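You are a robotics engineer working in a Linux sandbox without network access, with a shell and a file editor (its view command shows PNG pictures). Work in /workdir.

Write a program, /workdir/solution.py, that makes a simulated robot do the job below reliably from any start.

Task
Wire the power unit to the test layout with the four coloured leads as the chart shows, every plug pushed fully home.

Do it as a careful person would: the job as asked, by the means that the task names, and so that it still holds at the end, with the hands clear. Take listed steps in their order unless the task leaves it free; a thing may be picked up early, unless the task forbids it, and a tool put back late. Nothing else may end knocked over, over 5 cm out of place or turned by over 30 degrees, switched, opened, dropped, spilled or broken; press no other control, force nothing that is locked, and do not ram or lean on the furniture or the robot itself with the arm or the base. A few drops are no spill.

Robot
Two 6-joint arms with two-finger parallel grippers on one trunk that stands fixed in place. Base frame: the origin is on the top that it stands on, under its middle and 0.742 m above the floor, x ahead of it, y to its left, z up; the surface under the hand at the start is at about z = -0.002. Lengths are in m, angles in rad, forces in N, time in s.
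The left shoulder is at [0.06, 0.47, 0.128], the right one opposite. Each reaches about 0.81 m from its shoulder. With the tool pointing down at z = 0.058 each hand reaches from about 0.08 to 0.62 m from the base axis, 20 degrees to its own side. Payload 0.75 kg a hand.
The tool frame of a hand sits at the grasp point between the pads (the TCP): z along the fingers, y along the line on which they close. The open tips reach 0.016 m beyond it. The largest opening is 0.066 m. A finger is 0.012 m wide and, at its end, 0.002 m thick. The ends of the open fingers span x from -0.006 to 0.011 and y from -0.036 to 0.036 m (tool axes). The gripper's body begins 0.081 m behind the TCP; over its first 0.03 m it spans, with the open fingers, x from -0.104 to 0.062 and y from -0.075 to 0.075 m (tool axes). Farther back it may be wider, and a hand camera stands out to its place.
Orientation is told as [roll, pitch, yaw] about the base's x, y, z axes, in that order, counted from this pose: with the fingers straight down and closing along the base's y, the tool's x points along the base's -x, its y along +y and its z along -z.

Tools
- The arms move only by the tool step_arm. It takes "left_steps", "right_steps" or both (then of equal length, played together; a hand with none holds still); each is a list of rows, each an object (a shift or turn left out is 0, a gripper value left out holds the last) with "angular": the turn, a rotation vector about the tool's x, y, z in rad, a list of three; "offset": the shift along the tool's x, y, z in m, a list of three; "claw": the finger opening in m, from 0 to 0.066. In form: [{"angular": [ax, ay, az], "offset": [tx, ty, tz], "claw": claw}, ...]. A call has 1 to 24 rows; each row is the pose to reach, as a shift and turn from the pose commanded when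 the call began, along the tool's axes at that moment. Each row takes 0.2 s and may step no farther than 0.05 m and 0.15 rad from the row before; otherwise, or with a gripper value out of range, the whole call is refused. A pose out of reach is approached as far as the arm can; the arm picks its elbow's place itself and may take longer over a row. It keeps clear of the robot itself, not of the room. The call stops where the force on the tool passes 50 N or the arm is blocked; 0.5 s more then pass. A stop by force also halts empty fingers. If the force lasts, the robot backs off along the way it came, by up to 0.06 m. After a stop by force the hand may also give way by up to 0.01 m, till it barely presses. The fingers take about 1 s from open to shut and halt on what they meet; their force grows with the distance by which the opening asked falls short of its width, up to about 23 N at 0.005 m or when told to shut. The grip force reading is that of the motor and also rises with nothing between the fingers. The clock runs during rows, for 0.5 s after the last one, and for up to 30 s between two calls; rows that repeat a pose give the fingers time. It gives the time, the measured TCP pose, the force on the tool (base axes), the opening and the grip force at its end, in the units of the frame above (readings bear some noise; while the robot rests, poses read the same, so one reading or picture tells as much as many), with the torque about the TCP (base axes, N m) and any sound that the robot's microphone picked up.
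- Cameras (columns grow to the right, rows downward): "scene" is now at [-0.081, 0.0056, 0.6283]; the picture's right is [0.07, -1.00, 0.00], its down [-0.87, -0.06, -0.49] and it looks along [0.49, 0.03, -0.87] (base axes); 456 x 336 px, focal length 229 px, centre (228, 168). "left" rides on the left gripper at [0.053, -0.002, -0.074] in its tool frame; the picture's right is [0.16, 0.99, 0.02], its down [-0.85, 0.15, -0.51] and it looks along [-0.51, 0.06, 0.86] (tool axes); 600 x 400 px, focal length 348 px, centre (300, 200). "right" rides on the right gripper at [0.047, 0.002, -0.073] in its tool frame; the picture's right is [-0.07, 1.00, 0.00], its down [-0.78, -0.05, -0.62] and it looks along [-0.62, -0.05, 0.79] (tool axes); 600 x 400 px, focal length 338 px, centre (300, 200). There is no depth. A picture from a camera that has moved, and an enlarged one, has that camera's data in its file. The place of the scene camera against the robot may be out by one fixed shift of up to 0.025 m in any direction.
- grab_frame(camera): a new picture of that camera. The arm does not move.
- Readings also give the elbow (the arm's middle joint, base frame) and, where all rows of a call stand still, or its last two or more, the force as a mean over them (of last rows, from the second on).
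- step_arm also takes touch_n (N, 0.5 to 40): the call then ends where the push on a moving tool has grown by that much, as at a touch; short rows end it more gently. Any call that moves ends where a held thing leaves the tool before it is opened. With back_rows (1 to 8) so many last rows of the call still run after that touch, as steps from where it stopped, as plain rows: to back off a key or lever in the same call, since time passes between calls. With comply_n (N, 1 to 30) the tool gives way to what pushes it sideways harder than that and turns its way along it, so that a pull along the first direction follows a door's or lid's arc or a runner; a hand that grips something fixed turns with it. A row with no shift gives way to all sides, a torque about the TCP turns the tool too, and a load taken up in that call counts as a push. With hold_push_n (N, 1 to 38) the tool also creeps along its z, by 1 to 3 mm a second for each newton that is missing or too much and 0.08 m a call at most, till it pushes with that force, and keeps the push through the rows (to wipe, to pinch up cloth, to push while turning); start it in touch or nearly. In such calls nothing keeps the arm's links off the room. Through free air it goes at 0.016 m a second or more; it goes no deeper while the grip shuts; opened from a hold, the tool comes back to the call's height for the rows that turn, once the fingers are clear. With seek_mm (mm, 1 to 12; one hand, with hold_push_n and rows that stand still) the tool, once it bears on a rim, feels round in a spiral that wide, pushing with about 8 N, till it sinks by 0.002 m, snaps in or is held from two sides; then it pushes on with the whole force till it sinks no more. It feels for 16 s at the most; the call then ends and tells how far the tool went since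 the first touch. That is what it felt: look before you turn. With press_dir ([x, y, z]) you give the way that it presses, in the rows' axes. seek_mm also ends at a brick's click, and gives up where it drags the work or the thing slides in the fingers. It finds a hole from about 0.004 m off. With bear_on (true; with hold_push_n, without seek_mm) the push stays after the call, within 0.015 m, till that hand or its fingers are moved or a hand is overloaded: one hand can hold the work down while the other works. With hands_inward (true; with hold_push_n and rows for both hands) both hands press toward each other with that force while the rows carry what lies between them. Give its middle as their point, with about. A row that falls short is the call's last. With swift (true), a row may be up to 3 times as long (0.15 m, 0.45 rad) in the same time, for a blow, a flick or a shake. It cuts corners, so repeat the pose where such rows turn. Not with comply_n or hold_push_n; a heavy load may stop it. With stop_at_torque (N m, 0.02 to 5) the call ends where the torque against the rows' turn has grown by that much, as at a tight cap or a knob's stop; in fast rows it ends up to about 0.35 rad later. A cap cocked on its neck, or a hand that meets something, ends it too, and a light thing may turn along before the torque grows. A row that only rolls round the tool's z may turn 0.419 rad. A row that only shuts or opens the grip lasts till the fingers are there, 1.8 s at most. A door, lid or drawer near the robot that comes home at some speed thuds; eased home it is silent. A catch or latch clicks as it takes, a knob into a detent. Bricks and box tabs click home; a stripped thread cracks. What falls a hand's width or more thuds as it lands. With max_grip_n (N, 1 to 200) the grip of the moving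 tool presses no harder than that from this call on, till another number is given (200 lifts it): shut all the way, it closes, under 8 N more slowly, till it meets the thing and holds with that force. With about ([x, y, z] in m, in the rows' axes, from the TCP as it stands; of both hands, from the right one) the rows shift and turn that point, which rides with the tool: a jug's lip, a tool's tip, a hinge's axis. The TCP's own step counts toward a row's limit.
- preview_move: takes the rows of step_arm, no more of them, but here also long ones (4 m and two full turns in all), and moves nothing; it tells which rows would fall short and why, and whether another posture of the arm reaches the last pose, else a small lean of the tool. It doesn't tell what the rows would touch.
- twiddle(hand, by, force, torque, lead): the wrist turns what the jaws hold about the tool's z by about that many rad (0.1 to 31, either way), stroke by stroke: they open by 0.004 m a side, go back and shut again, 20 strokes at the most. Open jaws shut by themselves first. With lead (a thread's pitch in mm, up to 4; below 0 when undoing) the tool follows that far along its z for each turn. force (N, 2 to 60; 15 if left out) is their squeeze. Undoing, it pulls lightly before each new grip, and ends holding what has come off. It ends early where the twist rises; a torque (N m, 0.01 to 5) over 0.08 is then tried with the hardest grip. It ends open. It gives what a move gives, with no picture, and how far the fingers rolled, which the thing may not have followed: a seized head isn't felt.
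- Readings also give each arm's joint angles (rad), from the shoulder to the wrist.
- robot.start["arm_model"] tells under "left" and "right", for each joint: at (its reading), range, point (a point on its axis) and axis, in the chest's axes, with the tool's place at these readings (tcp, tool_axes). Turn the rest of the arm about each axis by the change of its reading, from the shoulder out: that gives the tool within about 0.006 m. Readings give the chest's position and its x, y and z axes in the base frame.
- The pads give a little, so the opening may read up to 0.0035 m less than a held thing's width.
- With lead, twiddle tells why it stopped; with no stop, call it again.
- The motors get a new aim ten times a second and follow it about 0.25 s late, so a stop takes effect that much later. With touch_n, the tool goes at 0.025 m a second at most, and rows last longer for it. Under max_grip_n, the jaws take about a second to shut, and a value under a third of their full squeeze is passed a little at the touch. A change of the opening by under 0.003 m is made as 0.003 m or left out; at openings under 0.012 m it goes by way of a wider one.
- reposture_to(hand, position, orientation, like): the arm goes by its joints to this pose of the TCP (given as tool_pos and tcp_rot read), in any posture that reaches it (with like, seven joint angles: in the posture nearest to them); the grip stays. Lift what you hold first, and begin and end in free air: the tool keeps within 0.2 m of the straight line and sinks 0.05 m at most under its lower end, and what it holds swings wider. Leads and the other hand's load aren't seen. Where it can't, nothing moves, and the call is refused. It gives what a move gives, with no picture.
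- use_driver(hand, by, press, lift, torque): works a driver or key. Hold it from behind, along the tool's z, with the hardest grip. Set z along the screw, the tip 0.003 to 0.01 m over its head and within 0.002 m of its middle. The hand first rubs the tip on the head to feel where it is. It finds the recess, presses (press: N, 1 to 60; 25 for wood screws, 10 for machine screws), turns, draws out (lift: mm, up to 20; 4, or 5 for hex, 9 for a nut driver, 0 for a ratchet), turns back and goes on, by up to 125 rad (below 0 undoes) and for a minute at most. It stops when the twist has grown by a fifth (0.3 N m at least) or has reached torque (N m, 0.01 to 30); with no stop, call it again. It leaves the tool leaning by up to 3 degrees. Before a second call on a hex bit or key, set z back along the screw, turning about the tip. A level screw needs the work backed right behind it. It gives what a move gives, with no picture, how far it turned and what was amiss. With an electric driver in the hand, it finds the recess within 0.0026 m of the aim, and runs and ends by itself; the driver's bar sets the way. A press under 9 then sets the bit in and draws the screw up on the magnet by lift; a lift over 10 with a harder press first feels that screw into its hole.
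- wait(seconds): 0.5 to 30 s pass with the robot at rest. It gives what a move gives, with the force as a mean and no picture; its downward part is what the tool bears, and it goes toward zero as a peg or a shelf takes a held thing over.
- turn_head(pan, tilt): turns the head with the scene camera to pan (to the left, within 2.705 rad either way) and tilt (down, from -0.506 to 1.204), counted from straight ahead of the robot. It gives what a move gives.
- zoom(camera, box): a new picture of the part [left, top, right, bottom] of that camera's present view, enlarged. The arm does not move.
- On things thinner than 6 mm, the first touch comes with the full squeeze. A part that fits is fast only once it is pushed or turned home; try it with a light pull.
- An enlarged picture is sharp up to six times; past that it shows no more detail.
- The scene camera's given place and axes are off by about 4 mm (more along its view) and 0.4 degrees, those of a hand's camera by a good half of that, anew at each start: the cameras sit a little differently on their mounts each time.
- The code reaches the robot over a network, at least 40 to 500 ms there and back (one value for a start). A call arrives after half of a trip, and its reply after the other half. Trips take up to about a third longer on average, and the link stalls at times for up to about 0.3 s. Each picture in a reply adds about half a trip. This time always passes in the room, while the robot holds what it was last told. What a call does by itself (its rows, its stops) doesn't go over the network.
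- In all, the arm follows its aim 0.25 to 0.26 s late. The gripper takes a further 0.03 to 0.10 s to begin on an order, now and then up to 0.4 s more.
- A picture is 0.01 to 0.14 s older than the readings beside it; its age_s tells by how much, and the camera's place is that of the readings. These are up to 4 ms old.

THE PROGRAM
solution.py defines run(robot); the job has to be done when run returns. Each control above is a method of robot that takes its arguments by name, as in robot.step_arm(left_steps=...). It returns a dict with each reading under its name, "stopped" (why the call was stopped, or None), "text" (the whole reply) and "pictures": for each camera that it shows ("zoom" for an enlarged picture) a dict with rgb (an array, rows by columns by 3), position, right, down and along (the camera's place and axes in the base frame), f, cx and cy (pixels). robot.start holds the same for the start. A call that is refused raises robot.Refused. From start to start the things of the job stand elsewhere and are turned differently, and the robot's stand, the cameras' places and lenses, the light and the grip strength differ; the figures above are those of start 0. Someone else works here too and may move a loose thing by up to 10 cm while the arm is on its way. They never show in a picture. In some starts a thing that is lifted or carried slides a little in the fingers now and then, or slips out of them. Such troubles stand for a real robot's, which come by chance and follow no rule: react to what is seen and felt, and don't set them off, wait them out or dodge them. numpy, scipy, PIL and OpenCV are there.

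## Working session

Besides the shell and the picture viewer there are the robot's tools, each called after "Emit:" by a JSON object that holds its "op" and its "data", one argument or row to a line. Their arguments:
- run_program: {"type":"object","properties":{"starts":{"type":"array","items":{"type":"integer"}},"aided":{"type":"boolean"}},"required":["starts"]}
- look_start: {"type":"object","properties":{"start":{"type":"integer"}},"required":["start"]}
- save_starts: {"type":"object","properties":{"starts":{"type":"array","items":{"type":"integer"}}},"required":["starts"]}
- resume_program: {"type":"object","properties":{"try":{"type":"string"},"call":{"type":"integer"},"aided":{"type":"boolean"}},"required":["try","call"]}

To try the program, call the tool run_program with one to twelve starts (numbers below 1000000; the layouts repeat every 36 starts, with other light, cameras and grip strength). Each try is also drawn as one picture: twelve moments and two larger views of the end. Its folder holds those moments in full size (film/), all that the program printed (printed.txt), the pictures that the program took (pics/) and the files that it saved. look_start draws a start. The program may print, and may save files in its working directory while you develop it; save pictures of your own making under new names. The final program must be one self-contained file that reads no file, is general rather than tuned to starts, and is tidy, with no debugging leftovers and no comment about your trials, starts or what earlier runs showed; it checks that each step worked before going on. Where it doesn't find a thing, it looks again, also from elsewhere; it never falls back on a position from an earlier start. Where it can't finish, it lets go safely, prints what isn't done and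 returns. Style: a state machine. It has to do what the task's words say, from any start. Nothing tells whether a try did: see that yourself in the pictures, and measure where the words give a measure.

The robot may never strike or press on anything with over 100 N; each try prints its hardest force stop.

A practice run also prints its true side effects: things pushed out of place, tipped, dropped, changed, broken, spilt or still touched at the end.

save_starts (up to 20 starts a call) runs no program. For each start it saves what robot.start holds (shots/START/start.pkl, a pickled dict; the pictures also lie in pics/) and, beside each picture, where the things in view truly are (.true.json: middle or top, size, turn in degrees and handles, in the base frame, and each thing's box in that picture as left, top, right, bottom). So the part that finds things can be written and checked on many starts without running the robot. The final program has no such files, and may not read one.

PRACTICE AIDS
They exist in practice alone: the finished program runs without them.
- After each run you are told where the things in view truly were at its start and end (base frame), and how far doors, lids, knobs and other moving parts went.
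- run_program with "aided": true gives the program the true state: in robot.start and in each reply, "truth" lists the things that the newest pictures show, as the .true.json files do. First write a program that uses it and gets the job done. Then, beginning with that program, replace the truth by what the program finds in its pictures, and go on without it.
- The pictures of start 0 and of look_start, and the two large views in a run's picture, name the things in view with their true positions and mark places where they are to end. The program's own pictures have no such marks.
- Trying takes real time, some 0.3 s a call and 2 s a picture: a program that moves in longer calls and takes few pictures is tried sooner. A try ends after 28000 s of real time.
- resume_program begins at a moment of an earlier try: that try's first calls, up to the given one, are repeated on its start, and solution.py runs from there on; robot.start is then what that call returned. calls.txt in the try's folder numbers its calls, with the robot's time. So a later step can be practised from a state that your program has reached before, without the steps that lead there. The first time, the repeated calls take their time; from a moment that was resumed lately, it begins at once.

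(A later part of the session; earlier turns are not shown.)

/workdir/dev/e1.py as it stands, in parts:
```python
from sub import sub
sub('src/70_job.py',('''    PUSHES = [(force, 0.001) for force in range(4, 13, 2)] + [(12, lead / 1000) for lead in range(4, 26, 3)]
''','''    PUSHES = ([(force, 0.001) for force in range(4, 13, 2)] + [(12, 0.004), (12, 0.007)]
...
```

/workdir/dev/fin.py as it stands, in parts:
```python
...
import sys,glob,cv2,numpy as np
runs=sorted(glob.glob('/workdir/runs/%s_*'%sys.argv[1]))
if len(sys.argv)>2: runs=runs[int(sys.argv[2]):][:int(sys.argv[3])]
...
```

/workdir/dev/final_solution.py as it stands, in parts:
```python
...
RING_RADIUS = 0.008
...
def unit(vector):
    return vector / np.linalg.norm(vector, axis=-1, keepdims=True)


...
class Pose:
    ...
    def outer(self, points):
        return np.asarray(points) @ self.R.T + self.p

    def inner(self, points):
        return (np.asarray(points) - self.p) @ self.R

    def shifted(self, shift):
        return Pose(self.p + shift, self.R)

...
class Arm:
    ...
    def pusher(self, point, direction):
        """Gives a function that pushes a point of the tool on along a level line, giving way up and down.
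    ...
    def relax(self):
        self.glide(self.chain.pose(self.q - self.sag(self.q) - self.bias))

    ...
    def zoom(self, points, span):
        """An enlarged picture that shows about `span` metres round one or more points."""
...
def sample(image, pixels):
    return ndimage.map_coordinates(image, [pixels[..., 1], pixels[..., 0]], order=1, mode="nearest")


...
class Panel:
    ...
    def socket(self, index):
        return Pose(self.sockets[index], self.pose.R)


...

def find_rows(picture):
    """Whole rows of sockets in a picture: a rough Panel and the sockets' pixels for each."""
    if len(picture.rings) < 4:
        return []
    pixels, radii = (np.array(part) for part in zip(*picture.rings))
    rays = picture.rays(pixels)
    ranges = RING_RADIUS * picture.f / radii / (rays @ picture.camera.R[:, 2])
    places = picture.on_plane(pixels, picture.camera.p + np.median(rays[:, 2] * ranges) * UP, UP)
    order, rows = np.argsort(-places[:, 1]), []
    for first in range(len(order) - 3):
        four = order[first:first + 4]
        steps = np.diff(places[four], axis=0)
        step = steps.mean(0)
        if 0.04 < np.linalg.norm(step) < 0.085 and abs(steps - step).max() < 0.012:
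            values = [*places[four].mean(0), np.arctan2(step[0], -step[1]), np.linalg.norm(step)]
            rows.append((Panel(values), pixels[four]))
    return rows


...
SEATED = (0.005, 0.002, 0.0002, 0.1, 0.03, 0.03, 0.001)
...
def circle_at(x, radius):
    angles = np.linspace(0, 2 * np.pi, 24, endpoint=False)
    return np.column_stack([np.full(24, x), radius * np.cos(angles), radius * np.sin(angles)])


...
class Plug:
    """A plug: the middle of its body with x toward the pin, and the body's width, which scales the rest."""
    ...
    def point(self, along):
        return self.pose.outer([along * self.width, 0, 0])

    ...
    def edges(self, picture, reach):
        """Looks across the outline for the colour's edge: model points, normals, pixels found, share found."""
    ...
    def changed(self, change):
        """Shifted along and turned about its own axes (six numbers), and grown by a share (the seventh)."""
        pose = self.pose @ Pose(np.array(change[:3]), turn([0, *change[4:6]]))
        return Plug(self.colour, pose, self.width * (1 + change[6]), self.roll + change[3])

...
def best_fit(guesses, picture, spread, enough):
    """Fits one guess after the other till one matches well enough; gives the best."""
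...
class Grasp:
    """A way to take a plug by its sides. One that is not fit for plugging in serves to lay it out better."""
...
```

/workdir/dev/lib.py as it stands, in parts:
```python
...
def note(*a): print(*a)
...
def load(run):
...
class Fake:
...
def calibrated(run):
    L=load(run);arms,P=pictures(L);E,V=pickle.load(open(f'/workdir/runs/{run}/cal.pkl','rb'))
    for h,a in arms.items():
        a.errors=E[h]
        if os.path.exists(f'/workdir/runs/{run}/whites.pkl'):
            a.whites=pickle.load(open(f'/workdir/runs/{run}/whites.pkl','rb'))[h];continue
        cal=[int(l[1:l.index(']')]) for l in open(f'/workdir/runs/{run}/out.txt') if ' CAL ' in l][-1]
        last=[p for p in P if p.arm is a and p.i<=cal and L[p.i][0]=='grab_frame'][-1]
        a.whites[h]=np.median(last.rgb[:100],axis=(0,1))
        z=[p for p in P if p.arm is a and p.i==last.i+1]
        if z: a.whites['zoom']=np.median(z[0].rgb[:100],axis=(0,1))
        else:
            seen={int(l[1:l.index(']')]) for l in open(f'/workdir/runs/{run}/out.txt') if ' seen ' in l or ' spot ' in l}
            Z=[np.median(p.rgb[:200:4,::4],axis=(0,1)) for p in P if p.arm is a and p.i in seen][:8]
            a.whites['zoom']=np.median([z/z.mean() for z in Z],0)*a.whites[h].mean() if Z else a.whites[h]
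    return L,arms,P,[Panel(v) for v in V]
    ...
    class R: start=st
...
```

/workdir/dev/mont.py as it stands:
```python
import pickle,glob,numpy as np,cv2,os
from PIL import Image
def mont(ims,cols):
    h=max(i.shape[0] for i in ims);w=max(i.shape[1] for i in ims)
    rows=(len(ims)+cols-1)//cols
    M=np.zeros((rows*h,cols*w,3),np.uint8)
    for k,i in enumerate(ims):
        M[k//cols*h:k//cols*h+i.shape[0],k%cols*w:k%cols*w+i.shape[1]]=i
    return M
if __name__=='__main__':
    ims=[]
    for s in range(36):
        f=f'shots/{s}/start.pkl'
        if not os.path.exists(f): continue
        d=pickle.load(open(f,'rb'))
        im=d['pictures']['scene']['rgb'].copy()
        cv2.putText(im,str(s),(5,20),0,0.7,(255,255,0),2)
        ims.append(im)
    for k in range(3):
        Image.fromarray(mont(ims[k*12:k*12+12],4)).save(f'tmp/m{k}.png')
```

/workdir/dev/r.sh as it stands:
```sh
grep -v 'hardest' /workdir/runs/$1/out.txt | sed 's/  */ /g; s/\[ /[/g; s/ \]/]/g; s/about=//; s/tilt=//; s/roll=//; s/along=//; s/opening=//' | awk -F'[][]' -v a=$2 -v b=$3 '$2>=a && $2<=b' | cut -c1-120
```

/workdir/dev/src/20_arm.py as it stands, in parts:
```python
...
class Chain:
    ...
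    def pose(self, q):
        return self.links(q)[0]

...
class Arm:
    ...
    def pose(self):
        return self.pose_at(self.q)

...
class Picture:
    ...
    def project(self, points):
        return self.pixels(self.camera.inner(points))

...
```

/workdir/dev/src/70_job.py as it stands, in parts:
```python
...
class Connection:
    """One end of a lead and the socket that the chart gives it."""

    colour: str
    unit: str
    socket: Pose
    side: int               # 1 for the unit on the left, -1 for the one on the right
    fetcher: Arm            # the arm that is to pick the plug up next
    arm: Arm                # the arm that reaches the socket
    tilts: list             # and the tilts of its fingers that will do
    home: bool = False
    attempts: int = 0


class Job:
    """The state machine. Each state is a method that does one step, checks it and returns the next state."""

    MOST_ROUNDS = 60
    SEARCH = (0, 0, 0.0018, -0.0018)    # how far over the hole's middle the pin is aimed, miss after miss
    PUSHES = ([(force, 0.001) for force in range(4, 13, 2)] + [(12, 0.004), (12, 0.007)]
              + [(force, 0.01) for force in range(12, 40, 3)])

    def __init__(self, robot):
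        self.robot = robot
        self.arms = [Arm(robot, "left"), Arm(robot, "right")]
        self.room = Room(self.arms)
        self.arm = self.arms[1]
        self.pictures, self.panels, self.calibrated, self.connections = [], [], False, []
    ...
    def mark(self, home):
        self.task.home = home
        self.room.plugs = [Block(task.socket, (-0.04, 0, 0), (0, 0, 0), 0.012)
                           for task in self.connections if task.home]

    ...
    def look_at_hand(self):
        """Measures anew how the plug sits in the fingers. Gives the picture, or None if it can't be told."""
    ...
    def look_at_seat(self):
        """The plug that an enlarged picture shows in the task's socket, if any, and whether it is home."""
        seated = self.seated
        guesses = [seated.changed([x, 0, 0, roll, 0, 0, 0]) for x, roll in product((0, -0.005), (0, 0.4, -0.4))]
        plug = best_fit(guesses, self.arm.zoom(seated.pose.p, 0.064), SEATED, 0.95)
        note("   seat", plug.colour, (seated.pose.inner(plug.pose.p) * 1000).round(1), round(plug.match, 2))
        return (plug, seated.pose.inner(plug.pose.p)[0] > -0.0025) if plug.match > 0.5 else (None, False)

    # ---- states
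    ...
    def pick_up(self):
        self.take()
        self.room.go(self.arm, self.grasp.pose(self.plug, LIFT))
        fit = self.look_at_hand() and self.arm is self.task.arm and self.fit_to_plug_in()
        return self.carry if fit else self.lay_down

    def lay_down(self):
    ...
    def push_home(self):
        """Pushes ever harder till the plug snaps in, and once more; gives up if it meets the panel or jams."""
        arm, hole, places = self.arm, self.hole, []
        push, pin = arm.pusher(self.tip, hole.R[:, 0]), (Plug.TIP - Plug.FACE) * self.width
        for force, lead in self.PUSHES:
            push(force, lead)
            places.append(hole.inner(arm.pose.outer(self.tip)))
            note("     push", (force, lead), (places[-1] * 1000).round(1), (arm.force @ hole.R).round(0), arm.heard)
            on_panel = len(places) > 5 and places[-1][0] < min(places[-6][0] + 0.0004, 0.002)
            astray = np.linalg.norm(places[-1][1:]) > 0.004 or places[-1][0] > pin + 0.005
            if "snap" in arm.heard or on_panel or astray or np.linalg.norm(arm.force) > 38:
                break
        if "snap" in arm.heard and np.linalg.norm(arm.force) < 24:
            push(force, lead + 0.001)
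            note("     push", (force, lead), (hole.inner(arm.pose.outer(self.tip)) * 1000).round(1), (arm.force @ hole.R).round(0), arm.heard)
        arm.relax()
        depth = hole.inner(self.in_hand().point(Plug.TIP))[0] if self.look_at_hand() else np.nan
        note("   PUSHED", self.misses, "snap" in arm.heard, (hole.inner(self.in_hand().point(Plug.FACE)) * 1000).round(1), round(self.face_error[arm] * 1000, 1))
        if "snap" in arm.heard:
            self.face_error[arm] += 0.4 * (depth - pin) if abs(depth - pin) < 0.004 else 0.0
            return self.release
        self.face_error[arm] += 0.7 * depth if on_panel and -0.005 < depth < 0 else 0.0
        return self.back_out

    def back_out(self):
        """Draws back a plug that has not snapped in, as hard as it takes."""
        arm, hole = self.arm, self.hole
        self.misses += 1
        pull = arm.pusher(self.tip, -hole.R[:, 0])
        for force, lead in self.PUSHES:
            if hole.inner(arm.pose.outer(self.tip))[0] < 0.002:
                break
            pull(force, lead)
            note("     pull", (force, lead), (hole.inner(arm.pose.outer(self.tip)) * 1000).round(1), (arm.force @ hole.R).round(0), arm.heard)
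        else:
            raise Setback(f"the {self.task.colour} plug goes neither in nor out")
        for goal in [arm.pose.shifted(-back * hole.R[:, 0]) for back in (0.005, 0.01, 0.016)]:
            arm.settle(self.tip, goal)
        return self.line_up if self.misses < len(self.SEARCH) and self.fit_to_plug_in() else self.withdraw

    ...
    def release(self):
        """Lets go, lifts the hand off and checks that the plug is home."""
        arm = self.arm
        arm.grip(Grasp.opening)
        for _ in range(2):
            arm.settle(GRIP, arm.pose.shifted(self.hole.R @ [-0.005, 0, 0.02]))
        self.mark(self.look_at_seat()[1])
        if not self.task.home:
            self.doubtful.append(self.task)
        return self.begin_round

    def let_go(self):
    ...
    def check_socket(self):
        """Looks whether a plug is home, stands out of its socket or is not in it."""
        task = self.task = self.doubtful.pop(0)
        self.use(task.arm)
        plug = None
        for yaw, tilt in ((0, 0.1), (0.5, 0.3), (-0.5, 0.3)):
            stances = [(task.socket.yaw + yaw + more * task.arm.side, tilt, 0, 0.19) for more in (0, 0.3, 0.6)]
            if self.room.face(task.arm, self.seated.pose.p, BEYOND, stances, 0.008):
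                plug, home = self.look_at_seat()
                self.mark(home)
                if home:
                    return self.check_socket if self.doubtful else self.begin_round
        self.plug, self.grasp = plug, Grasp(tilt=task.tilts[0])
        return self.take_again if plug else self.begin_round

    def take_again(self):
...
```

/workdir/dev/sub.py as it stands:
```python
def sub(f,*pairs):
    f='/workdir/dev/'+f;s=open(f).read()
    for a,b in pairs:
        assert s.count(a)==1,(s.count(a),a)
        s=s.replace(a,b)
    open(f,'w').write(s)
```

```bash
cd /workdir/dev; cat > gap.py <<'E'
from lib import *
import re
def ring_shift(picture, socket):
    arc = picture.project(socket.outer(circle_at(0, RING_RADIUS)[:13]))
    across = 1.2 * unit(np.gradient(arc, axis=0)[:, ::-1] * [1, -1])
    shifts = np.array(list(product(*[np.arange(-0.003, 0.003, 0.0001)] * 2, [0])))
    pixels = arc + (picture.project(socket.outer(shifts)) - picture.project(socket.p))[:, None]
    pale = picture.rgb.min(2).astype(float)
    contrast = (sample(pale, pixels + across) - sample(pale, pixels - across)).mean(1)
    return shifts[contrast.argmax()],contrast.max(),contrast.min()
out=[]
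for d in sorted(sum([glob.glob('/workdir/runs/%s_*'%a) for a in sys.argv[1:]],[])):
    run=d.split('/')[-1]
    L,arms,P,panels=calibrated(run);P={p.i:p for p in P};ws=[];lastpush=''
    for l in open(d+'/out.txt'):
        if ' both ' in l and float(l.split(' m ')[1].split()[0])>0.85: ws.append(float(l.split(' w ')[1].split()[0])/1000)
        if ' == ' in l: st=l.split()[2]
        if ' seat ' in l and float(l.split()[-1])>0.5:
            i=int(l[1:l.index(']')]);c=l.split()[2];p=P[i];w=np.median(ws)
            so=min((pn.socket(k) for pn in panels for k in range(4)),key=lambda s:np.linalg.norm(p.project(s.p)-[300,200]))
            seated=Plug(c,so.shifted(-Plug.FACE*w*so.R[:,0]),w)
            g=best_fit([seated.changed([x,0,0,r,0,0,0]) for x,r in product((0,-0.005),(0,0.4,-0.4))],p,SEATED,0.95)
            x=seated.pose.inner(g.pose.p)[0]
            pts,n,px,_=g.edges(p,0.001);m=((px-g.pixels(p,pts))*n).sum(1);fr=(pts[:,0]>Plug.FACE-0.08)
            sh,hi,lo=ring_shift(p,so)
            out.append((run,i,st,c,so.p[1],x*1e3,sh[0]*1e3,np.median(m[fr])*1e3,hi,lo,g.match,np.degrees(g.roll)))
pickle.dump(out,open('/workdir/tmp/gap.pkl','wb'))
A=np.array([o[5:] for o in out]);q=[0,1,5,25,50,75,95,100]
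for n,v in (('x',A[:,0]),('ring',A[:,1]),('front',A[:,2]),('x-ring',A[:,0]-A[:,1]),('x-ring+front',A[:,0]-A[:,1]+A[:,2]),('hi',A[:,3]),('lo',A[:,4])): print(n,np.nanpercentile(v,q).round(2))
for o in sorted(out,key=lambda o:o[5]-o[6])[:30]: print(*o[:4],np.round(o[4:],2))
E
python3 gap.py 026 031 036
```

```text
x [-3.44 -1.41 -0.77 -0.35 -0.1   0.1   0.43  0.86]
ring [-3.  -3.  -2.9 -2.2 -1.4  1.5  2.9  2.9]
front [-0.17 -0.02  0.    0.    0.    0.    0.17  0.18]
x-ring [-5.94 -3.54 -3.05 -1.65  1.04  2.06  2.8   3.32]
x-ring+front [-5.94 -3.54 -3.04 -1.64  1.05  2.08  2.8   3.32]
hi [ 7.48  7.97  9.22 11.35 13.69 22.19 31.63 43.74]
lo [-97.48 -78.61 -64.31 -49.84 -42.65 -36.99 -30.37 -24.24]
031_start159 262 check_socket blue [  0.02  -3.44   2.5    0.    25.19 -40.84   1.     0.33]
031_start159 264 check_socket blue [  0.02  -3.42   2.2    0.    18.31 -44.22   1.    -2.66]
036_start184 1022 check_socket red [  0.38  -0.98   2.9    0.    10.48 -30.39   1.     0.06]
036_start184 246 release red [ -0.08  -0.93   2.9    0.17  25.65 -64.17   1.    -0.25]
036_start185 402 release yellow [ -0.05  -0.69   2.9    0.    29.78 -60.34   1.    -0.37]
036_start186 515 release green [ -0.16  -0.72   2.8    0.    28.86 -60.94   1.    -1.44]
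026_start120 194 release green [ -0.14  -0.55   2.9    0.    12.86 -51.77   1.    -1.04]
036_start180 866 check_socket blue [  0.    -0.48   2.9    0.    27.27 -44.7    1.    40.88]
026_start140 213 release yellow [ -0.1   -0.43   2.9    0.    21.79 -54.51   0.95  -1.36]
031_start152 679 check_socket blue [  0.02  -0.41   2.9    0.    26.09 -41.53   1.    -1.57]
031_start161 631 check_socket blue [  0.09  -0.34   2.9    0.    38.85 -58.33   1.    -5.78]
036_start184 193 release green [ -0.15  -0.64   2.6    0.    29.41 -54.41   1.    -0.75]
031_start154 285 release yellow [ -0.04  -0.44   2.8    0.17  29.25 -52.22   0.98   5.34]
036_start185 753 check_socket blue [  0.01  -0.54   2.7    0.    27.24 -51.27   1.     0.45]
026_start121 243 release yellow [ -0.04  -0.34   2.9    0.    25.62 -43.93   1.    -0.03]
026_start121 292 release red [ -0.11  -0.31   2.9    0.    16.52 -43.82   1.    -0.69]
031_start154 240 release blue [  0.03  -0.28   2.9    0.    13.24 -55.61   1.     0.81]
026_start140 264 release red [ -0.17  -0.28   2.9    0.    18.37 -61.91   1.     1.22]
026_start136 680 check_socket blue [ -0.06  -0.56   2.6    0.    43.03 -54.38   0.99  -1.65]
031_start151 297 release red [ -0.13  -0.22   2.9    0.    17.71 -49.31   0.99  -0.85]
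036_start185 320 release blue [  0.01  -0.18   2.9    0.    11.77 -58.82   1.     0.61]
031_start152 253 release blue [  0.02  -0.17   2.9    0.    17.28 -41.69   1.    -1.52]
031_start158 604 check_socket blue [  0.05  -0.35   2.7    0.    14.06 -43.94   1.    -2.93]
031_start151 569 check_socket blue [ -0.    -0.15   2.9    0.    33.59 -43.35   1.    -0.91]
031_start152 333 release yellow [ -0.04  -0.54   2.5    0.16  32.69 -49.36   1.    -0.05]
026_start109 183 release red [ -0.11  -0.14   2.9    0.    22.05 -56.02   1.     0.88]
026_start140 154 release green [ -0.24  -0.12   2.9    0.    28.24 -52.79   1.     1.46]
026_start121 548 check_socket blue [  0.02  -0.1    2.9    0.    25.84 -47.73   1.    -1.44]
031_start154 144 release green [ -0.17  -0.29   2.7    0.    24.76 -45.28   1.    -0.58]
036_start184 477 release blue [  0.04  -0.06   2.9    0.    19.56 -56.72   1.     0.2 ]
```

```bash
cd /workdir/dev; sed -i 's/\[:, ::-1\] \* \[1, -1\])/[:, ::-1] * [-1, 1])/' gap.py; python3 gap.py 026 031 036
```

```text
x [-3.44 -1.41 -0.77 -0.35 -0.1   0.1   0.43  0.86]
ring [-1.3 -1.2 -0.9 -0.5 -0.3 -0.1  0.2  0.5]
front [-0.17 -0.02  0.    0.    0.    0.    0.17  0.18]
x-ring [-3.14 -0.89 -0.4   0.    0.18  0.36  0.74  1.02]
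x-ring+front [-3.14 -0.86 -0.32  0.02  0.19  0.38  0.74  1.02]
hi [24.24 27.51 30.37 36.99 42.65 49.84 64.31 97.48]
lo [-43.74 -36.45 -31.63 -22.19 -13.69 -11.35  -9.22  -7.48]
031_start159 262 check_socket blue [  0.02  -3.44  -0.3    0.    40.84 -25.19   1.     0.33]
031_start159 264 check_socket blue [  0.02  -3.42  -0.7    0.    44.22 -18.31   1.    -2.66]
036_start180 797 release yellow [  0.18  -2.33  -1.2    0.17  42.62 -10.92   0.99   1.08]
026_start140 428 release green [ 0.2  -1.37 -0.3   0.   61.56 -9.19  0.99 -0.54]
026_start139 777 release yellow [  0.28  -0.65   0.4    0.    39.82 -10.76   1.     0.83]
031_start161 386 release red [  0.42  -0.42   0.4    0.    49.33 -12.46   0.96   1.38]
026_start109 513 release green [ 0.26 -0.96 -0.2   0.   42.65 -7.48  1.   -4.39]
036_start186 622 release green [  0.27  -0.66  -0.     0.    55.96 -13.78   1.     0.08]
036_start181 533 release red [  0.36  -0.41   0.2    0.16  40.42 -11.15   0.98  -1.9 ]
026_start140 588 check_socket green [  0.2   -0.78  -0.2    0.    52.03 -12.9    1.     0.06]
026_start121 347 release green [ 0.26 -1.41 -0.9   0.   46.52 -9.39  0.96  1.02]
036_start180 628 release blue [  0.    -0.39   0.1    0.08  62.08 -14.36   0.93  40.95]
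031_start161 628 release blue [  0.37   0.02   0.5    0.16  63.57 -21.48   1.     0.47]
036_start186 674 release blue [  0.33  -0.28   0.2    0.    60.56 -15.66   1.     0.15]
026_start140 531 release red [  0.3   -0.27   0.2    0.16  51.49 -12.81   1.     0.22]
036_start180 862 check_socket red [ -0.13  -0.76  -0.3    0.    49.39 -21.65   1.    -0.09]
036_start185 753 check_socket blue [  0.01  -0.54  -0.1    0.    51.27 -27.24   1.     0.45]
036_start184 246 release red [ -0.08  -0.93  -0.5    0.17  64.17 -25.65   1.    -0.25]
031_start171 927 check_socket red [ -0.04  -0.42  -0.     0.    46.35 -26.94   1.     0.58]
026_start139 782 check_socket yellow [ 0.28 -0.32  0.1   0.   34.39 -9.95  0.99  0.98]
036_start180 847 release blue [  0.29  -1.42  -1.     0.    53.84 -14.82   1.     0.06]
031_start146 205 release red [ -0.12  -0.72  -0.3    0.    49.11 -12.06   0.99  -1.04]
026_start109 681 check_socket green [  0.26  -0.81  -0.4    0.    42.28 -11.47   1.    -3.45]
026_start120 399 release red [  0.39  -0.6   -0.2    0.    39.31 -11.67   1.     0.87]
031_start161 479 release yellow [  0.26   0.11   0.5    0.16  51.69 -13.95   1.     0.05]
036_start180 509 release yellow [ -0.07  -0.17   0.2    0.    49.88 -11.21   1.    -0.19]
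036_start180 850 check_socket yellow [  0.18  -0.85  -0.5    0.17  35.25 -12.66   1.     2.04]
026_start139 143 release green [-0.1  -0.25  0.1   0.   49.63 -8.65  0.96  0.49]
036_start180 339 release red [ -0.13  -0.03   0.3    0.17  52.96 -12.1    0.99  -0.84]
036_start185 741 check_socket blue [  0.3   -0.33  -0.     0.    36.42 -11.86   0.99  -0.06]
```

```bash
cd /workdir/dev; for a in "036_start180 797" "026_start140 428" "026_start139 777" "031_start161 386" "026_start109 513" "036_start186 622"; do set -- $a; echo "--- $a"; sh r.sh $1 $(($2-9)) $2 | grep -v == ; done; python3 - <<'E'
import pickle,numpy as np
o=pickle.load(open('/workdir/tmp/gap.pkl','rb'));q=[0,1,5,25,50,75,95,100]
for st in('release','check_socket'):
  for side in(0,1):
    v=[a[5]-a[6] for a in o if a[2]==st and (a[4]>0.13)==side and a[5]>-3];print(st,side,len(v),np.percentile(v,q).round(2))
E
```

```text
--- 036_start180 797
[788] push (12, 0.001) [2.8 -1. 0.1] [-12. 0. -1.] 
[789] push (12, 0.004) [3.1 -1.1 -0.2] [-15. 2. 1.] 
[790] push (12, 0.007) [6.8 -1.1 -0.1] [-16. 3. 2.] snap
[791] push (12, 0.007) [7.1 -1.5 -0.3] [-21. 5. 6.] snap
[793] held yellow [0.2 -0.5 -0.7] ypr [0.6 14.8 0.8] w 13.00 m 0.74 0.0116
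[793] PUSHED 0 True [-1.9 -0.2 1.3] -0.6
[795] settle [0. -1.5 -1.1] [-0. -0. -1.] 0.8
[796] settle [-0.4 -1.7 0.] [-0. 1. -2.] 0.4
[797] seat yellow [-2.3 -0.1 0.1] 0.99
--- 026_start140 428
[419] push (12, 0.004) [3.4 -0.3 -0.8] [-16. 2. 2.] 
[420] push (12, 0.007) [4.2 -0.5 -1.] [-24. 7. 9.] 
[421] push (12, 0.01) [7.7 -0.2 -1.1] [-23. 6. 3.] snap
[422] push (12, 0.01) [8.1 -0.3 -1.] [-31. 8. 6.] snap
[424] held green [1.8 0.3 0.2] ypr [0.5 15.6 0.3] w 12.91 m 0.83 0.0118
[424] PUSHED 0 True [-0.6 -0.4 0.5] 0.0
[426] settle [-2.3 -0.6 -0.5] [0. 0. -1.] 0.3
[427] settle [1.1 -0.2 1.2] [0. 0. -1.] 0.1
[428] seat green [-1.4 -0.5 0.] 1.0
--- 026_start139 777
[768] push (12, 0.001) [3.6 0.7 -0.5] [-16. 2. 4.] 
[769] push (12, 0.004) [6.2 0.4 0.] [-15. 2. 1.] 
[770] push (12, 0.007) [7.7 0.5 -0.5] [-22. 4. 6.] snap
[771] push (12, 0.007) [9.3 0.8 -1.] [-24. 6. 5.] snap
[773] held yellow [0.5 0.3 0.] ypr [-0. 17.7 0.1] w 13.04 m 0.76 0.0119
[773] PUSHED 0 True [-1.4 0.6 1.] 1.3
[775] settle [1.1 -0.6 1.7] [-0. 0. -1.] 0.6
[776] settle [1.7 -0.6 -0.4] [0. 1. -2.] 0.6
[777] seat yellow [-0.6 -0.4 0.1] 1.0
--- 031_start161 386
[377] push (10, 0.001) [2.4 0.2 1.3] [-14. 2. 0.] 
[378] push (12, 0.001) [2.9 0.5 1.3] [-16. 2. 0.] 
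[379] push (12, 0.004) [5.5 0.7 1.1] [-17. 1. 3.] 
[380] push (12, 0.007) [7.5 0.6 1.] [-32. 3. 15.] snap
[382] held red [1.8 0.6 -0.2] ypr [0.2 20.9 0.2] w 13.10 m 0.82 0.0118
[382] PUSHED 0 True [-1.4 0.2 0.9] 0.0
[384] settle [3. 2. 0.6] [0. 0. -1.] 0.8
[385] settle [1.9 1.2 1.4] [-0. 1. -1.] 0.9
[386] seat red [-0.4 -0.2 0.1] 0.96
--- 026_start109 513
[504] push (12, 0.001) [3. -0.7 0.9] [-12. -0. -2.] 
[505] push (12, 0.004) [5. -0.9 0.8] [-15. 2. 2.] 
[506] push (12, 0.007) [7.1 -1. 0.9] [-19. 3. 5.] snap
[507] push (12, 0.007) [7.1 -1.3 0.9] [-25. 5. 8.] snap
[509] held green [0.5 -0.4 -3.] ypr [0.6 23.7 -0.4] w 12.62 m 0.78 0.0118
[509] PUSHED 0 True [-1.4 -0.1 1.2] -0.1
[511] settle [1.7 -0.4 2.] [-0. 0. -2.] 0.6
[512] settle [-0.4 -0.8 -0.5] [0. 0. -2.] 0.1
[513] seat green [-0.9 -0.1 0.] 1.0
--- 036_start186 622
[613] push (10, 0.001) [3.4 -0.2 -0.1] [-12. 1. -0.] 
[614] push (12, 0.001) [3.8 -0.1 -0.1] [-13. 1. -1.] 
[615] push (12, 0.004) [5.5 -0.2 -0.4] [-17. 2. 4.] 
[616] push (12, 0.007) [8.7 -0.2 -0.2] [-23. 3. 6.] snap
[618] held green [1.6 0.7 0.3] ypr [0.1 20.1 -0.3] w 12.99 m 0.77 0.0118
[618] PUSHED 0 True [-0. -0.2 0.5] -0.3
[620] settle [0.6 0.1 0.9] [0. 0. -2.] 0.3
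[621] settle [1.2 0.4 0.] [-0. 0. -2.] 0.1
[622] seat green [-0.6 -0. 0.1] 1.0
release 0 121 [-0.49 -0.43 -0.29  0.12  0.38  0.59  0.83  1.02]
release 1 118 [-1.13 -1.07 -0.61 -0.12  0.18  0.38  0.65  0.85]
check_socket 0 117 [-0.46 -0.43 -0.17 -0.    0.14  0.24  0.43  0.7 ]
check_socket 1 115 [-0.58 -0.42 -0.24  0.05  0.16  0.28  0.41  0.46]
```

```bash
cd /workdir/dev; cp final_solution.py final_037.py; python3 - <<'E'
from sub import sub
sub('src/32_panels.py',
('''def find_rows(picture):
''','''def find_rim(picture, socket):
    """A socket's pose by the upper half of its ring, which a plug in it leaves in view from above."""
    arc = picture.project(socket.outer(circle_at(0, RING_RADIUS)[:13]))
    inward = 1.2 * unit(np.gradient(arc, axis=0)[:, ::-1] * [-1, 1])
    places = socket.outer(list(product(*[np.arange(-0.002, 0.002, 0.0001)] * 2, [0])))
    arcs = arc + (picture.project(places) - picture.project(socket.p))[:, None]
    pale = picture.rgb.min(2).astype(float)
    contrast = (sample(pale, arcs + inward) - sample(pale, arcs - inward)).mean(1)
    return Pose(places[contrast.argmax()], socket.R)


def find_rows(picture):
'''))
sub('src/70_job.py',
('''    attempts: int = 0
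''','''    attempts: int = 0
    presses: int = 0
'''),
('''socket, if any, and whether it is home."""
        seated = self.seated
''','''socket, if any, and how far it stands out."""
        seated = self.seated
        picture = self.arm.zoom(seated.pose.p, 0.064)
'''),
('''best_fit(guesses, self.arm.zoom(seated.pose.p, 0.064), SEATED, 0.95)
        note("   seat", plug.colour, (seated.pose.inner(plug.pose.p) * 1000).round(1), round(plug.match, 2))
        return (plug, seated.pose.inner(plug.pose.p)[0] > -0.0025) if plug.match > 0.5 else (None, False)
''','''best_fit(guesses, picture, SEATED, 0.95)
        gap = -find_rim(picture, self.task.socket).inner(plug.point(Plug.FACE))[0]
        note("   seat", plug.colour, (seated.pose.inner(plug.pose.p) * 1000).round(1), "gap", round(gap * 1000, 2), round(plug.match, 2))
        return (plug, gap) if plug.match > 0.5 else (None, np.inf)
'''),
('''            return self.release
        self.face_error[arm] += 0.7''','''            return self.press_flush
        self.face_error[arm] += 0.7'''),
('''    def back_out(self):
''','''    def press_flush(self):
        """A side load can hold a plug short even after its snap, so it gets a fresh, firm and straight push."""
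        self.task.presses += 1
        push = self.arm.pusher(self.tip, self.hole.R[:, 0])
        for force in (10, 16, 21, 25):
            push(force, 0.002)
            note("     press", force, (self.hole.inner(self.arm.pose.outer(self.tip)) * 1000).round(1), (self.arm.force @ self.hole.R).round(0))
        self.arm.relax()
        return self.release

    def back_out(self):
'''),
('''        """Lets go, lifts the hand off and checks that the plug is home."""
''','''        """Lets go of a plug that has snapped in and lifts the hand off, to look at it."""
'''),
('''        self.mark(self.look_at_seat()[1])
        if not self.task.home:
            self.doubtful.append(self.task)
        return self.begin_round
''','''        self.mark(True)
        self.doubtful.insert(0, self.task)
        return self.check_socket
'''),
('''        """Looks whether a plug is home, stands out of its socket or is not in it."""
''','''        """Looks whether a plug sits flush, stands out of its socket or is not in it."""
'''),
('''        plug = None
        for yaw, tilt in ((0, 0.1)''','''        plug, gap = None, np.inf
        for yaw, tilt in ((0, 0.1)'''),
('''                plug, home = self.look_at_seat()
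                self.mark(home)
                if home:
                    return self.check_socket if self.doubtful else self.begin_round
        self.plug, self.grasp = plug, Grasp(tilt=task.tilts[0])
        return self.take_again if plug else self.begin_round
''','''                plug, gap = self.look_at_seat()
                self.mark(gap < self.SNAPPED)
                if task.home:
                    break
        if plug and gap > (self.FLUSH if task.presses < 3 else self.SNAPPED):
            self.plug, self.grasp = plug, Grasp(tilt=task.tilts[0])
            return self.take_again
        return self.check_socket if self.doubtful else self.begin_round
'''),
('''        self.look_at_hand()
        return self.push_home
''','''        self.look_at_hand()
        return self.press_flush if self.task.home else self.push_home
'''),
('''    PUSHES = (''','''    SNAPPED, FLUSH = 0.0018, 0.0003     # how far a plug may seem to stand out and still count as such
    PUSHES = ('''))
E
python3 final.py; sh build.sh
```

```text
unused local read_chart {'words'}
undefined set() lines 1624
```

Emit:
{"op": "run_program", "data": {
  "starts": [194,199,200,201,202,203,204,205]
}}

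```text
start 194: the program ran to its end; ended at 1235 s after 707 calls; force stops 0; side effects: none; picture: runs/038_start194/film.png
truly, at the start (base frame, m): red lead middle [0.327, -0.002, -0.006]; red plug middle [0.358, 0.298, -0.002], turned 1.0 degrees; red plug middle [0.298, -0.301, -0.002], turned 169.0 degrees; blue lead middle [0.121, 0.028, -0.006]; blue plug middle [0.121, 0.301, -0.002], turned 48.0 degrees; blue plug middle [0.151, -0.261, -0.002], turned 83.0 degrees; green lead middle [0.306, 0.123, -0.006]; green plug middle [0.347, 0.421, -0.002], turned -1.0 degrees; green plug middle [0.267, -0.175, -0.002], turned 168.0 degrees; yellow lead middle [0.186, 0.137, -0.006]; yellow plug middle [0.214, 0.407, -0.002], turned 47.0 degrees; yellow plug middle [0.208, -0.137, -0.002], turned 155.0 degrees; test layout chart middle [0.6, 0.076, 0.128], turned -94.0 degrees; grey model paint pot middle [0.595, -0.184, 0.015], turned 107.0 degrees
truly, at the end (base frame, m): red lead middle [0.282, 0.151, 0.004]; blue lead middle [0.221, 0.195, 0.004]; blue plug middle [0.357, 0.053, 0.026], turned -98.0 degrees; green lead middle [0.273, 0.087, 0.001]; green plug middle [0.368, 0.286, 0.025], turned -159.0 degrees; green plug middle [0.347, -0.15, 0.025], turned -60.0 degrees; yellow lead middle [0.215, 0.115, 0.004]; yellow plug middle [0.365, 0.232, 0.026], turned 38.0 degrees; yellow plug middle [0.354, -0.015, 0.025], turned -26.0 degrees; yellow model paint pot middle [0.573, -0.365, 0.015], turned -80.0 degrees; blue model paint pot middle [0.594, -0.286, 0.015], turned 56.0 degrees; grey model paint pot middle [0.595, -0.184, 0.015], turned 107.0 degrees; brown model paint pot middle [0.646, -0.427, 0.015], turned -39.0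 degrees; test layout chart middle [0.6, 0.076, 0.128], turned -94.0 degrees

start 199: the program ran to its end; ended at 1155 s after 720 calls; force stops 0; side effects: none; picture: runs/038_start199/film.png
truly, at the start (base frame, m): red lead middle [0.211, -0.013, -0.006]; red plug middle [0.136, 0.241, -0.002], turned 140.0 degrees; red plug middle [0.219, -0.281, -0.002], turned 68.0 degrees; blue lead middle [0.253, -0.004, -0.005]; blue plug middle [0.249, 0.266, -0.002], turned 140.0 degrees; blue plug middle [0.146, -0.248, -0.002], turned 17.0 degrees; green lead middle [0.316, 0.027, -0.005]; green plug middle [0.338, 0.323, -0.002], turned 71.0 degrees; green plug middle [0.299, -0.27, -0.002], turned 136.0 degrees; yellow lead middle [0.329, 0.161, -0.005]; yellow plug middle [0.332, 0.456, -0.002], turned 46.0 degrees; yellow plug middle [0.322, -0.134, -0.002], turned -20.0 degrees; test layout chart middle [0.591, 0.098, 0.124], turned -92.0 degrees
truly, at the end (base frame, m): red lead middle [0.271, 0.099, 0.003]; red plug middle [0.341, 0.344, 0.025], turned -162.0 degrees; red plug middle [0.354, -0.132, 0.025], turned -47.0 degrees; blue lead middle [0.309, 0.178, 0.023]; blue plug middle [0.343, 0.29, 0.025], turned -119.0 degrees; blue plug middle [0.35, 0.003, 0.025], turned -45.0 degrees; green lead middle [0.281, 0.007, 0.004]; green plug middle [0.344, 0.237, 0.026], turned 14.0 degrees; green plug middle [0.355, -0.2, 0.025], turned 3.0 degrees; yellow lead middle [0.306, 0.116, 0.004]; yellow plug middle [0.346, 0.183, 0.025], turned -99.0 degrees; yellow plug middle [0.352, -0.065, 0.025], turned 72.0 degrees; blue model paint pot middle [0.623, -0.335, 0.016], turned 41.0 degrees; brown model paint pot middle [0.611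, -0.433, 0.016], turned -23.0 degrees; grey model paint pot middle [0.633, -0.241, 0.016], turned 92.0 degrees; test layout chart middle [0.591, 0.098, 0.124], turned -92.0 degrees

start 200: the program ran to its end; ended at 857 s after 561 calls; force stops 0; side effects: none; picture: runs/038_start200/film.png
truly, at the start (base frame, m): red lead middle [0.228, -0.043, 0.002]; red plug middle [0.26, 0.239, 0.005], turned 80.0 degrees; red plug middle [0.322, -0.282, 0.005], turned 130.0 degrees; blue lead middle [0.263, -0.026, 0.002]; blue plug middle [0.294, 0.251, 0.005], turned -4.0 degrees; blue plug middle [0.264, -0.314, 0.005], turned -7.0 degrees; green lead middle [0.149, 0.054, 0.001]; green plug middle [0.139, 0.316, 0.005], turned 116.0 degrees; green plug middle [0.184, -0.232, 0.005], turned 140.0 degrees; yellow lead middle [0.266, 0.107, 0.001]; yellow plug middle [0.219, 0.402, 0.005], turned 65.0 degrees; yellow plug middle [0.313, -0.187, 0.005], turned 132.0 degrees; test layout chart middle [0.577, 0.115, 0.136], turned -88.0 degrees; grey model paint pot middle [0.601, -0.177, 0.021], turned 74.0 degrees
truly, at the end (base frame, m): red lead middle [0.248, 0.143, 0.009]; blue lead middle [0.266, 0.108, 0.013]; blue plug middle [0.337, 0.039, 0.03], turned -96.0 degrees; green lead middle [0.229, 0.066, 0.011]; green plug middle [0.335, 0.284, 0.03], turned -90.0 degrees; yellow lead middle [0.285, 0.105, 0.008]; yellow model paint pot middle [0.591, -0.285, 0.021], turned -25.0 degrees; test layout chart middle [0.577, 0.115, 0.136], turned -88.0 degrees; blue model paint pot middle [0.637, -0.321, 0.021], turned -19.0 degrees; grey model paint pot middle [0.601, -0.177, 0.021], turned 74.0 degrees; brown model paint pot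 middle [0.641, -0.435, 0.021], turned -133.0 degrees

start 201: the program ran to its end; ended at 1391 s after 787 calls; force stops 0; side effects: none; picture: runs/038_start201/film.png
truly, at the start (base frame, m): red lead middle [0.313, -0.038, -0.006]; red plug middle [0.341, 0.249, -0.002], turned 77.0 degrees; red plug middle [0.298, -0.332, -0.002], turned 108.0 degrees; blue lead middle [0.128, -0.005, -0.006]; green lead middle [0.319, 0.106, -0.005]; green plug middle [0.343, 0.401, -0.002], turned 24.0 degrees; green plug middle [0.288, -0.186, -0.002], turned 164.0 degrees; yellow plug middle [0.291, 0.358, -0.002], turned 70.0 degrees; test layout chart middle [0.603, 0.068, 0.128], turned -91.0 degrees; grey model paint pot middle [0.593, -0.239, 0.015], turned 108.0 degrees
truly, at the end (base frame, m): red lead middle [0.29, 0.147, 0.008]; red plug middle [0.371, 0.398, 0.023], turned 89.0 degrees; blue lead middle [0.233, 0.176, 0.004]; blue plug middle [0.369, 0.348, 0.023], turned 8.0 degrees; green lead middle [0.276, 0.095, 0.001]; green plug middle [0.355, -0.135, 0.023], turned -113.0 degrees; yellow lead middle [0.225, 0.15, 0.002]; yellow model paint pot middle [0.586, -0.313, 0.015], turned 1.0 degrees; grey model paint pot middle [0.593, -0.239, 0.015], turned 108.0 degrees; brown model paint pot middle [0.61, -0.389, 0.015], turned -68.0 degrees; blue model paint pot middle [0.654, -0.295, 0.015], turned 19.0 degrees; test layout chart middle [0.603, 0.068, 0.128], turned -91.0 degrees

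start 202: the program ran to its end; ended at 1010 s after 624 calls; force stops 0; side effects: none; picture: runs/038_start202/film.png
truly, at the start (base frame, m): red lead middle [0.309, 0.043, -0.006]; red plug middle [0.294, 0.343, -0.002], turned 160.0 degrees; red plug middle [0.328, -0.256, -0.002], turned -83.0 degrees; blue lead middle [0.151, 0.072, -0.005]; blue plug middle [0.141, 0.337, -0.002], turned 144.0 degrees; blue plug middle [0.168, -0.181, -0.002], turned -23.0 degrees; green lead middle [0.333, 0.044, -0.004]; green plug middle [0.36, 0.314, -0.002], turned 28.0 degrees; green plug middle [0.293, -0.226, -0.002], turned 51.0 degrees; yellow lead middle [0.115, 0.127, -0.006]; yellow plug middle [0.125, -0.145, -0.002], turned 41.0 degrees; test layout chart middle [0.615, 0.093, 0.117], turned -93.0 degrees; grey model paint pot middle [0.614, -0.216, 0.014], turned 41.0 degrees; blue model paint pot middle [0.598, -0.273, 0.014], turned 56.0 degrees
truly, at the end (base frame, m): red lead middle [0.289, 0.156, 0.003]; red plug middle [0.389, 0.394, 0.025], turned 131.0 degrees; blue lead middle [0.239, 0.182, 0.004]; blue plug middle [0.386, 0.341, 0.025], turned -154.0 degrees; blue plug middle [0.373, 0.053, 0.025], turned -67.0 degrees; green lead middle [0.283, 0.068, 0.003]; green plug middle [0.384, 0.288, 0.025], turned 109.0 degrees; green plug middle [0.363, -0.147, 0.025], turned 84.0 degrees; yellow lead middle [0.232, 0.131, 0.004]; yellow plug middle [0.369, -0.014, 0.025], turned -63.0 degrees; blue model paint pot middle [0.598, -0.273, 0.014], turned 56.0 degrees; yellow model paint pot middle [0.638, -0.336, 0.014], turned -41.0 degrees; grey model paint pot middle [0.614, -0.216, 0.014], turned 41.0 degrees; brown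 model paint pot middle [0.655, -0.429, 0.014], turned -38.0 degrees; test layout chart middle [0.615, 0.093, 0.117], turned -93.0 degrees

start 203: the program ran to its end; ended at 961 s after 620 calls; force stops 0; side effects: none; picture: runs/038_start203/film.png
truly, at the start (base frame, m): red lead middle [0.365, -0.062, 0.0]; red plug middle [0.386, 0.237, 0.003], turned -90.0 degrees; red plug middle [0.35, -0.361, 0.003], turned -32.0 degrees; blue lead middle [0.113, -0.031, 0.001]; green lead middle [0.334, 0.024, 0.001]; green plug middle [0.293, 0.309, 0.003], turned 108.0 degrees; green plug middle [0.394, -0.255, 0.004], turned 135.0 degrees; test layout chart middle [0.629, 0.064, 0.123], turned -91.0 degrees
truly, at the end (base frame, m): red lead middle [0.311, 0.1, 0.008]; red plug middle [0.4, -0.127, 0.029], turned -38.0 degrees; blue lead middle [0.26, 0.132, 0.008]; blue plug middle [0.393, 0.293, 0.029], turned -86.0 degrees; blue plug middle [0.398, 0.001, 0.029], turned 14.0 degrees; green lead middle [0.327, 0.039, 0.006]; green plug middle [0.401, -0.19, 0.029], turned 27.0 degrees; yellow lead middle [0.255, 0.049, 0.007]; yellow plug middle [0.399, -0.063, 0.029], turned 54.0 degrees; brown model paint pot middle [0.669, -0.413, 0.022], turned -105.0 degrees; blue model paint pot middle [0.687, -0.307, 0.022], turned 29.0 degrees; grey model paint pot middle [0.669, -0.211, 0.022], turned 57.0 degrees; yellow model paint pot middle [0.697, -0.362, 0.022], turned -34.0 degrees; test layout chart middle [0.629, 0.064, 0.123], turned -91.0 degrees

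start 204: the program ran to its end; ended at 2518 s after 1480 calls; force stops 0; side effects: none; picture: runs/038_start204/film.png
truly, at the start (base frame, m): red lead middle [0.305, 0.011, 0.003]; red plug middle [0.343, 0.296, 0.006], turned -125.0 degrees; red plug middle [0.284, -0.271, 0.006], turned 61.0 degrees; blue lead middle [0.102, 0.128, 0.002]; blue plug middle [0.221, 0.361, 0.006], turned 13.0 degrees; blue plug middle [0.051, -0.14, 0.006], turned 104.0 degrees; green lead middle [0.284, 0.169, 0.002]; green plug middle [0.372, 0.416, 0.006], turned 98.0 degrees; green plug middle [0.243, -0.095, 0.006], turned 24.0 degrees; yellow lead middle [0.19, 0.142, 0.002]; yellow plug middle [0.309, 0.396, 0.006], turned 16.0 degrees; yellow plug middle [0.174, -0.147, 0.006], turned 130.0 degrees; brown model paint pot middle [0.574, -0.394, 0.022], turned -122.0 degrees; test layout chart middle [0.603, 0.102, 0.127], turned -96.0 degrees; yellow model paint pot middle [0.581, -0.347, 0.022], turned -90.0 degrees
truly, at the end (base frame, m): red lead middle [0.298, 0.175, 0.009]; red plug middle [0.395, 0.412, 0.032], turned 85.0 degrees; red plug middle [0.347, -0.058, 0.032], turned -2.0 degrees; blue lead middle [0.304, -0.169, 0.013]; blue plug middle [0.167, -0.388, 0.006], turned 120.0 degrees; blue plug middle [0.36, 0.071, 0.032], turned 24.0 degrees; green lead middle [0.265, 0.087, 0.018]; green plug middle [0.384, 0.309, 0.033], turned -9.0 degrees; green plug middle [0.34, -0.123, 0.032], turned -109.0 degrees; yellow lead middle [0.26, 0.086, 0.01]; yellow plug middle [0.379, 0.258, 0.032], turned 161.0 degrees; yellow plug middle [0.354, 0.006, 0.032], turned -48.0 degrees; yellow model paint pot middle [0.581, -0.347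, 0.022], turned -90.0 degrees; brown model paint pot middle [0.574, -0.394, 0.022], turned -122.0 degrees; grey model paint pot middle [0.575, -0.243, 0.022], turned 43.0 degrees; blue model paint pot middle [0.627, -0.305, 0.022], turned -30.0 degrees

start 205: the program ran to its end; ended at 1015 s after 637 calls; force stops 0; side effects: none; picture: runs/038_start205/film.png
truly, at the start (base frame, m): red lead middle [0.358, 0.003, -0.002]; red plug middle [0.363, 0.303, 0.002], turned 2.0 degrees; red plug middle [0.355, -0.298, 0.002], turned -178.0 degrees; blue lead middle [0.182, -0.03, -0.002]; blue plug middle [0.1, 0.24, 0.002], turned 88.0 degrees; blue plug middle [0.252, -0.308, 0.002], turned 92.0 degrees; green lead middle [0.336, 0.151, -0.002]; green plug middle [0.343, 0.451, 0.002], turned -5.0 degrees; green plug middle [0.332, -0.15, 0.002], turned 178.0 degrees; yellow lead middle [0.187, 0.055, -0.001]; yellow plug middle [0.203, 0.33, 0.002], turned 72.0 degrees; yellow plug middle [0.254, -0.21, 0.002], turned 137.0 degrees; test layout chart middle [0.644, 0.069, 0.123], turned -92.0 degrees
truly, at the end (base frame, m): red lead middle [0.315, 0.127, 0.01]; red plug middle [0.398, -0.11, 0.029], turned 27.0 degrees; blue lead middle [0.278, 0.134, 0.007]; blue plug middle [0.402, 0.025, 0.029], turned 15.0 degrees; green lead middle [0.311, 0.065, 0.006]; green plug middle [0.409, 0.26, 0.029], turned -130.0 degrees; green plug middle [0.396, -0.176, 0.029], turned -40.0 degrees; yellow lead middle [0.261, 0.09, 0.007]; yellow plug middle [0.408, 0.206, 0.029], turned -128.0 degrees; yellow plug middle [0.4, -0.043, 0.029], turned 1.0 degrees; yellow model paint pot middle [0.656, -0.36, 0.021], turned 12.0 degrees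; grey model paint pot middle [0.653, -0.256, 0.021], turned 90.0 degrees; blue model paint pot middle [0.699, -0.301, 0.021], turned 7.0 degrees; brown model paint pot middle [0.691, -0.447, 0.021], turned -74.0 degrees; test layout chart middle [0.644, 0.069, 0.123], turned -92.0 degrees
```

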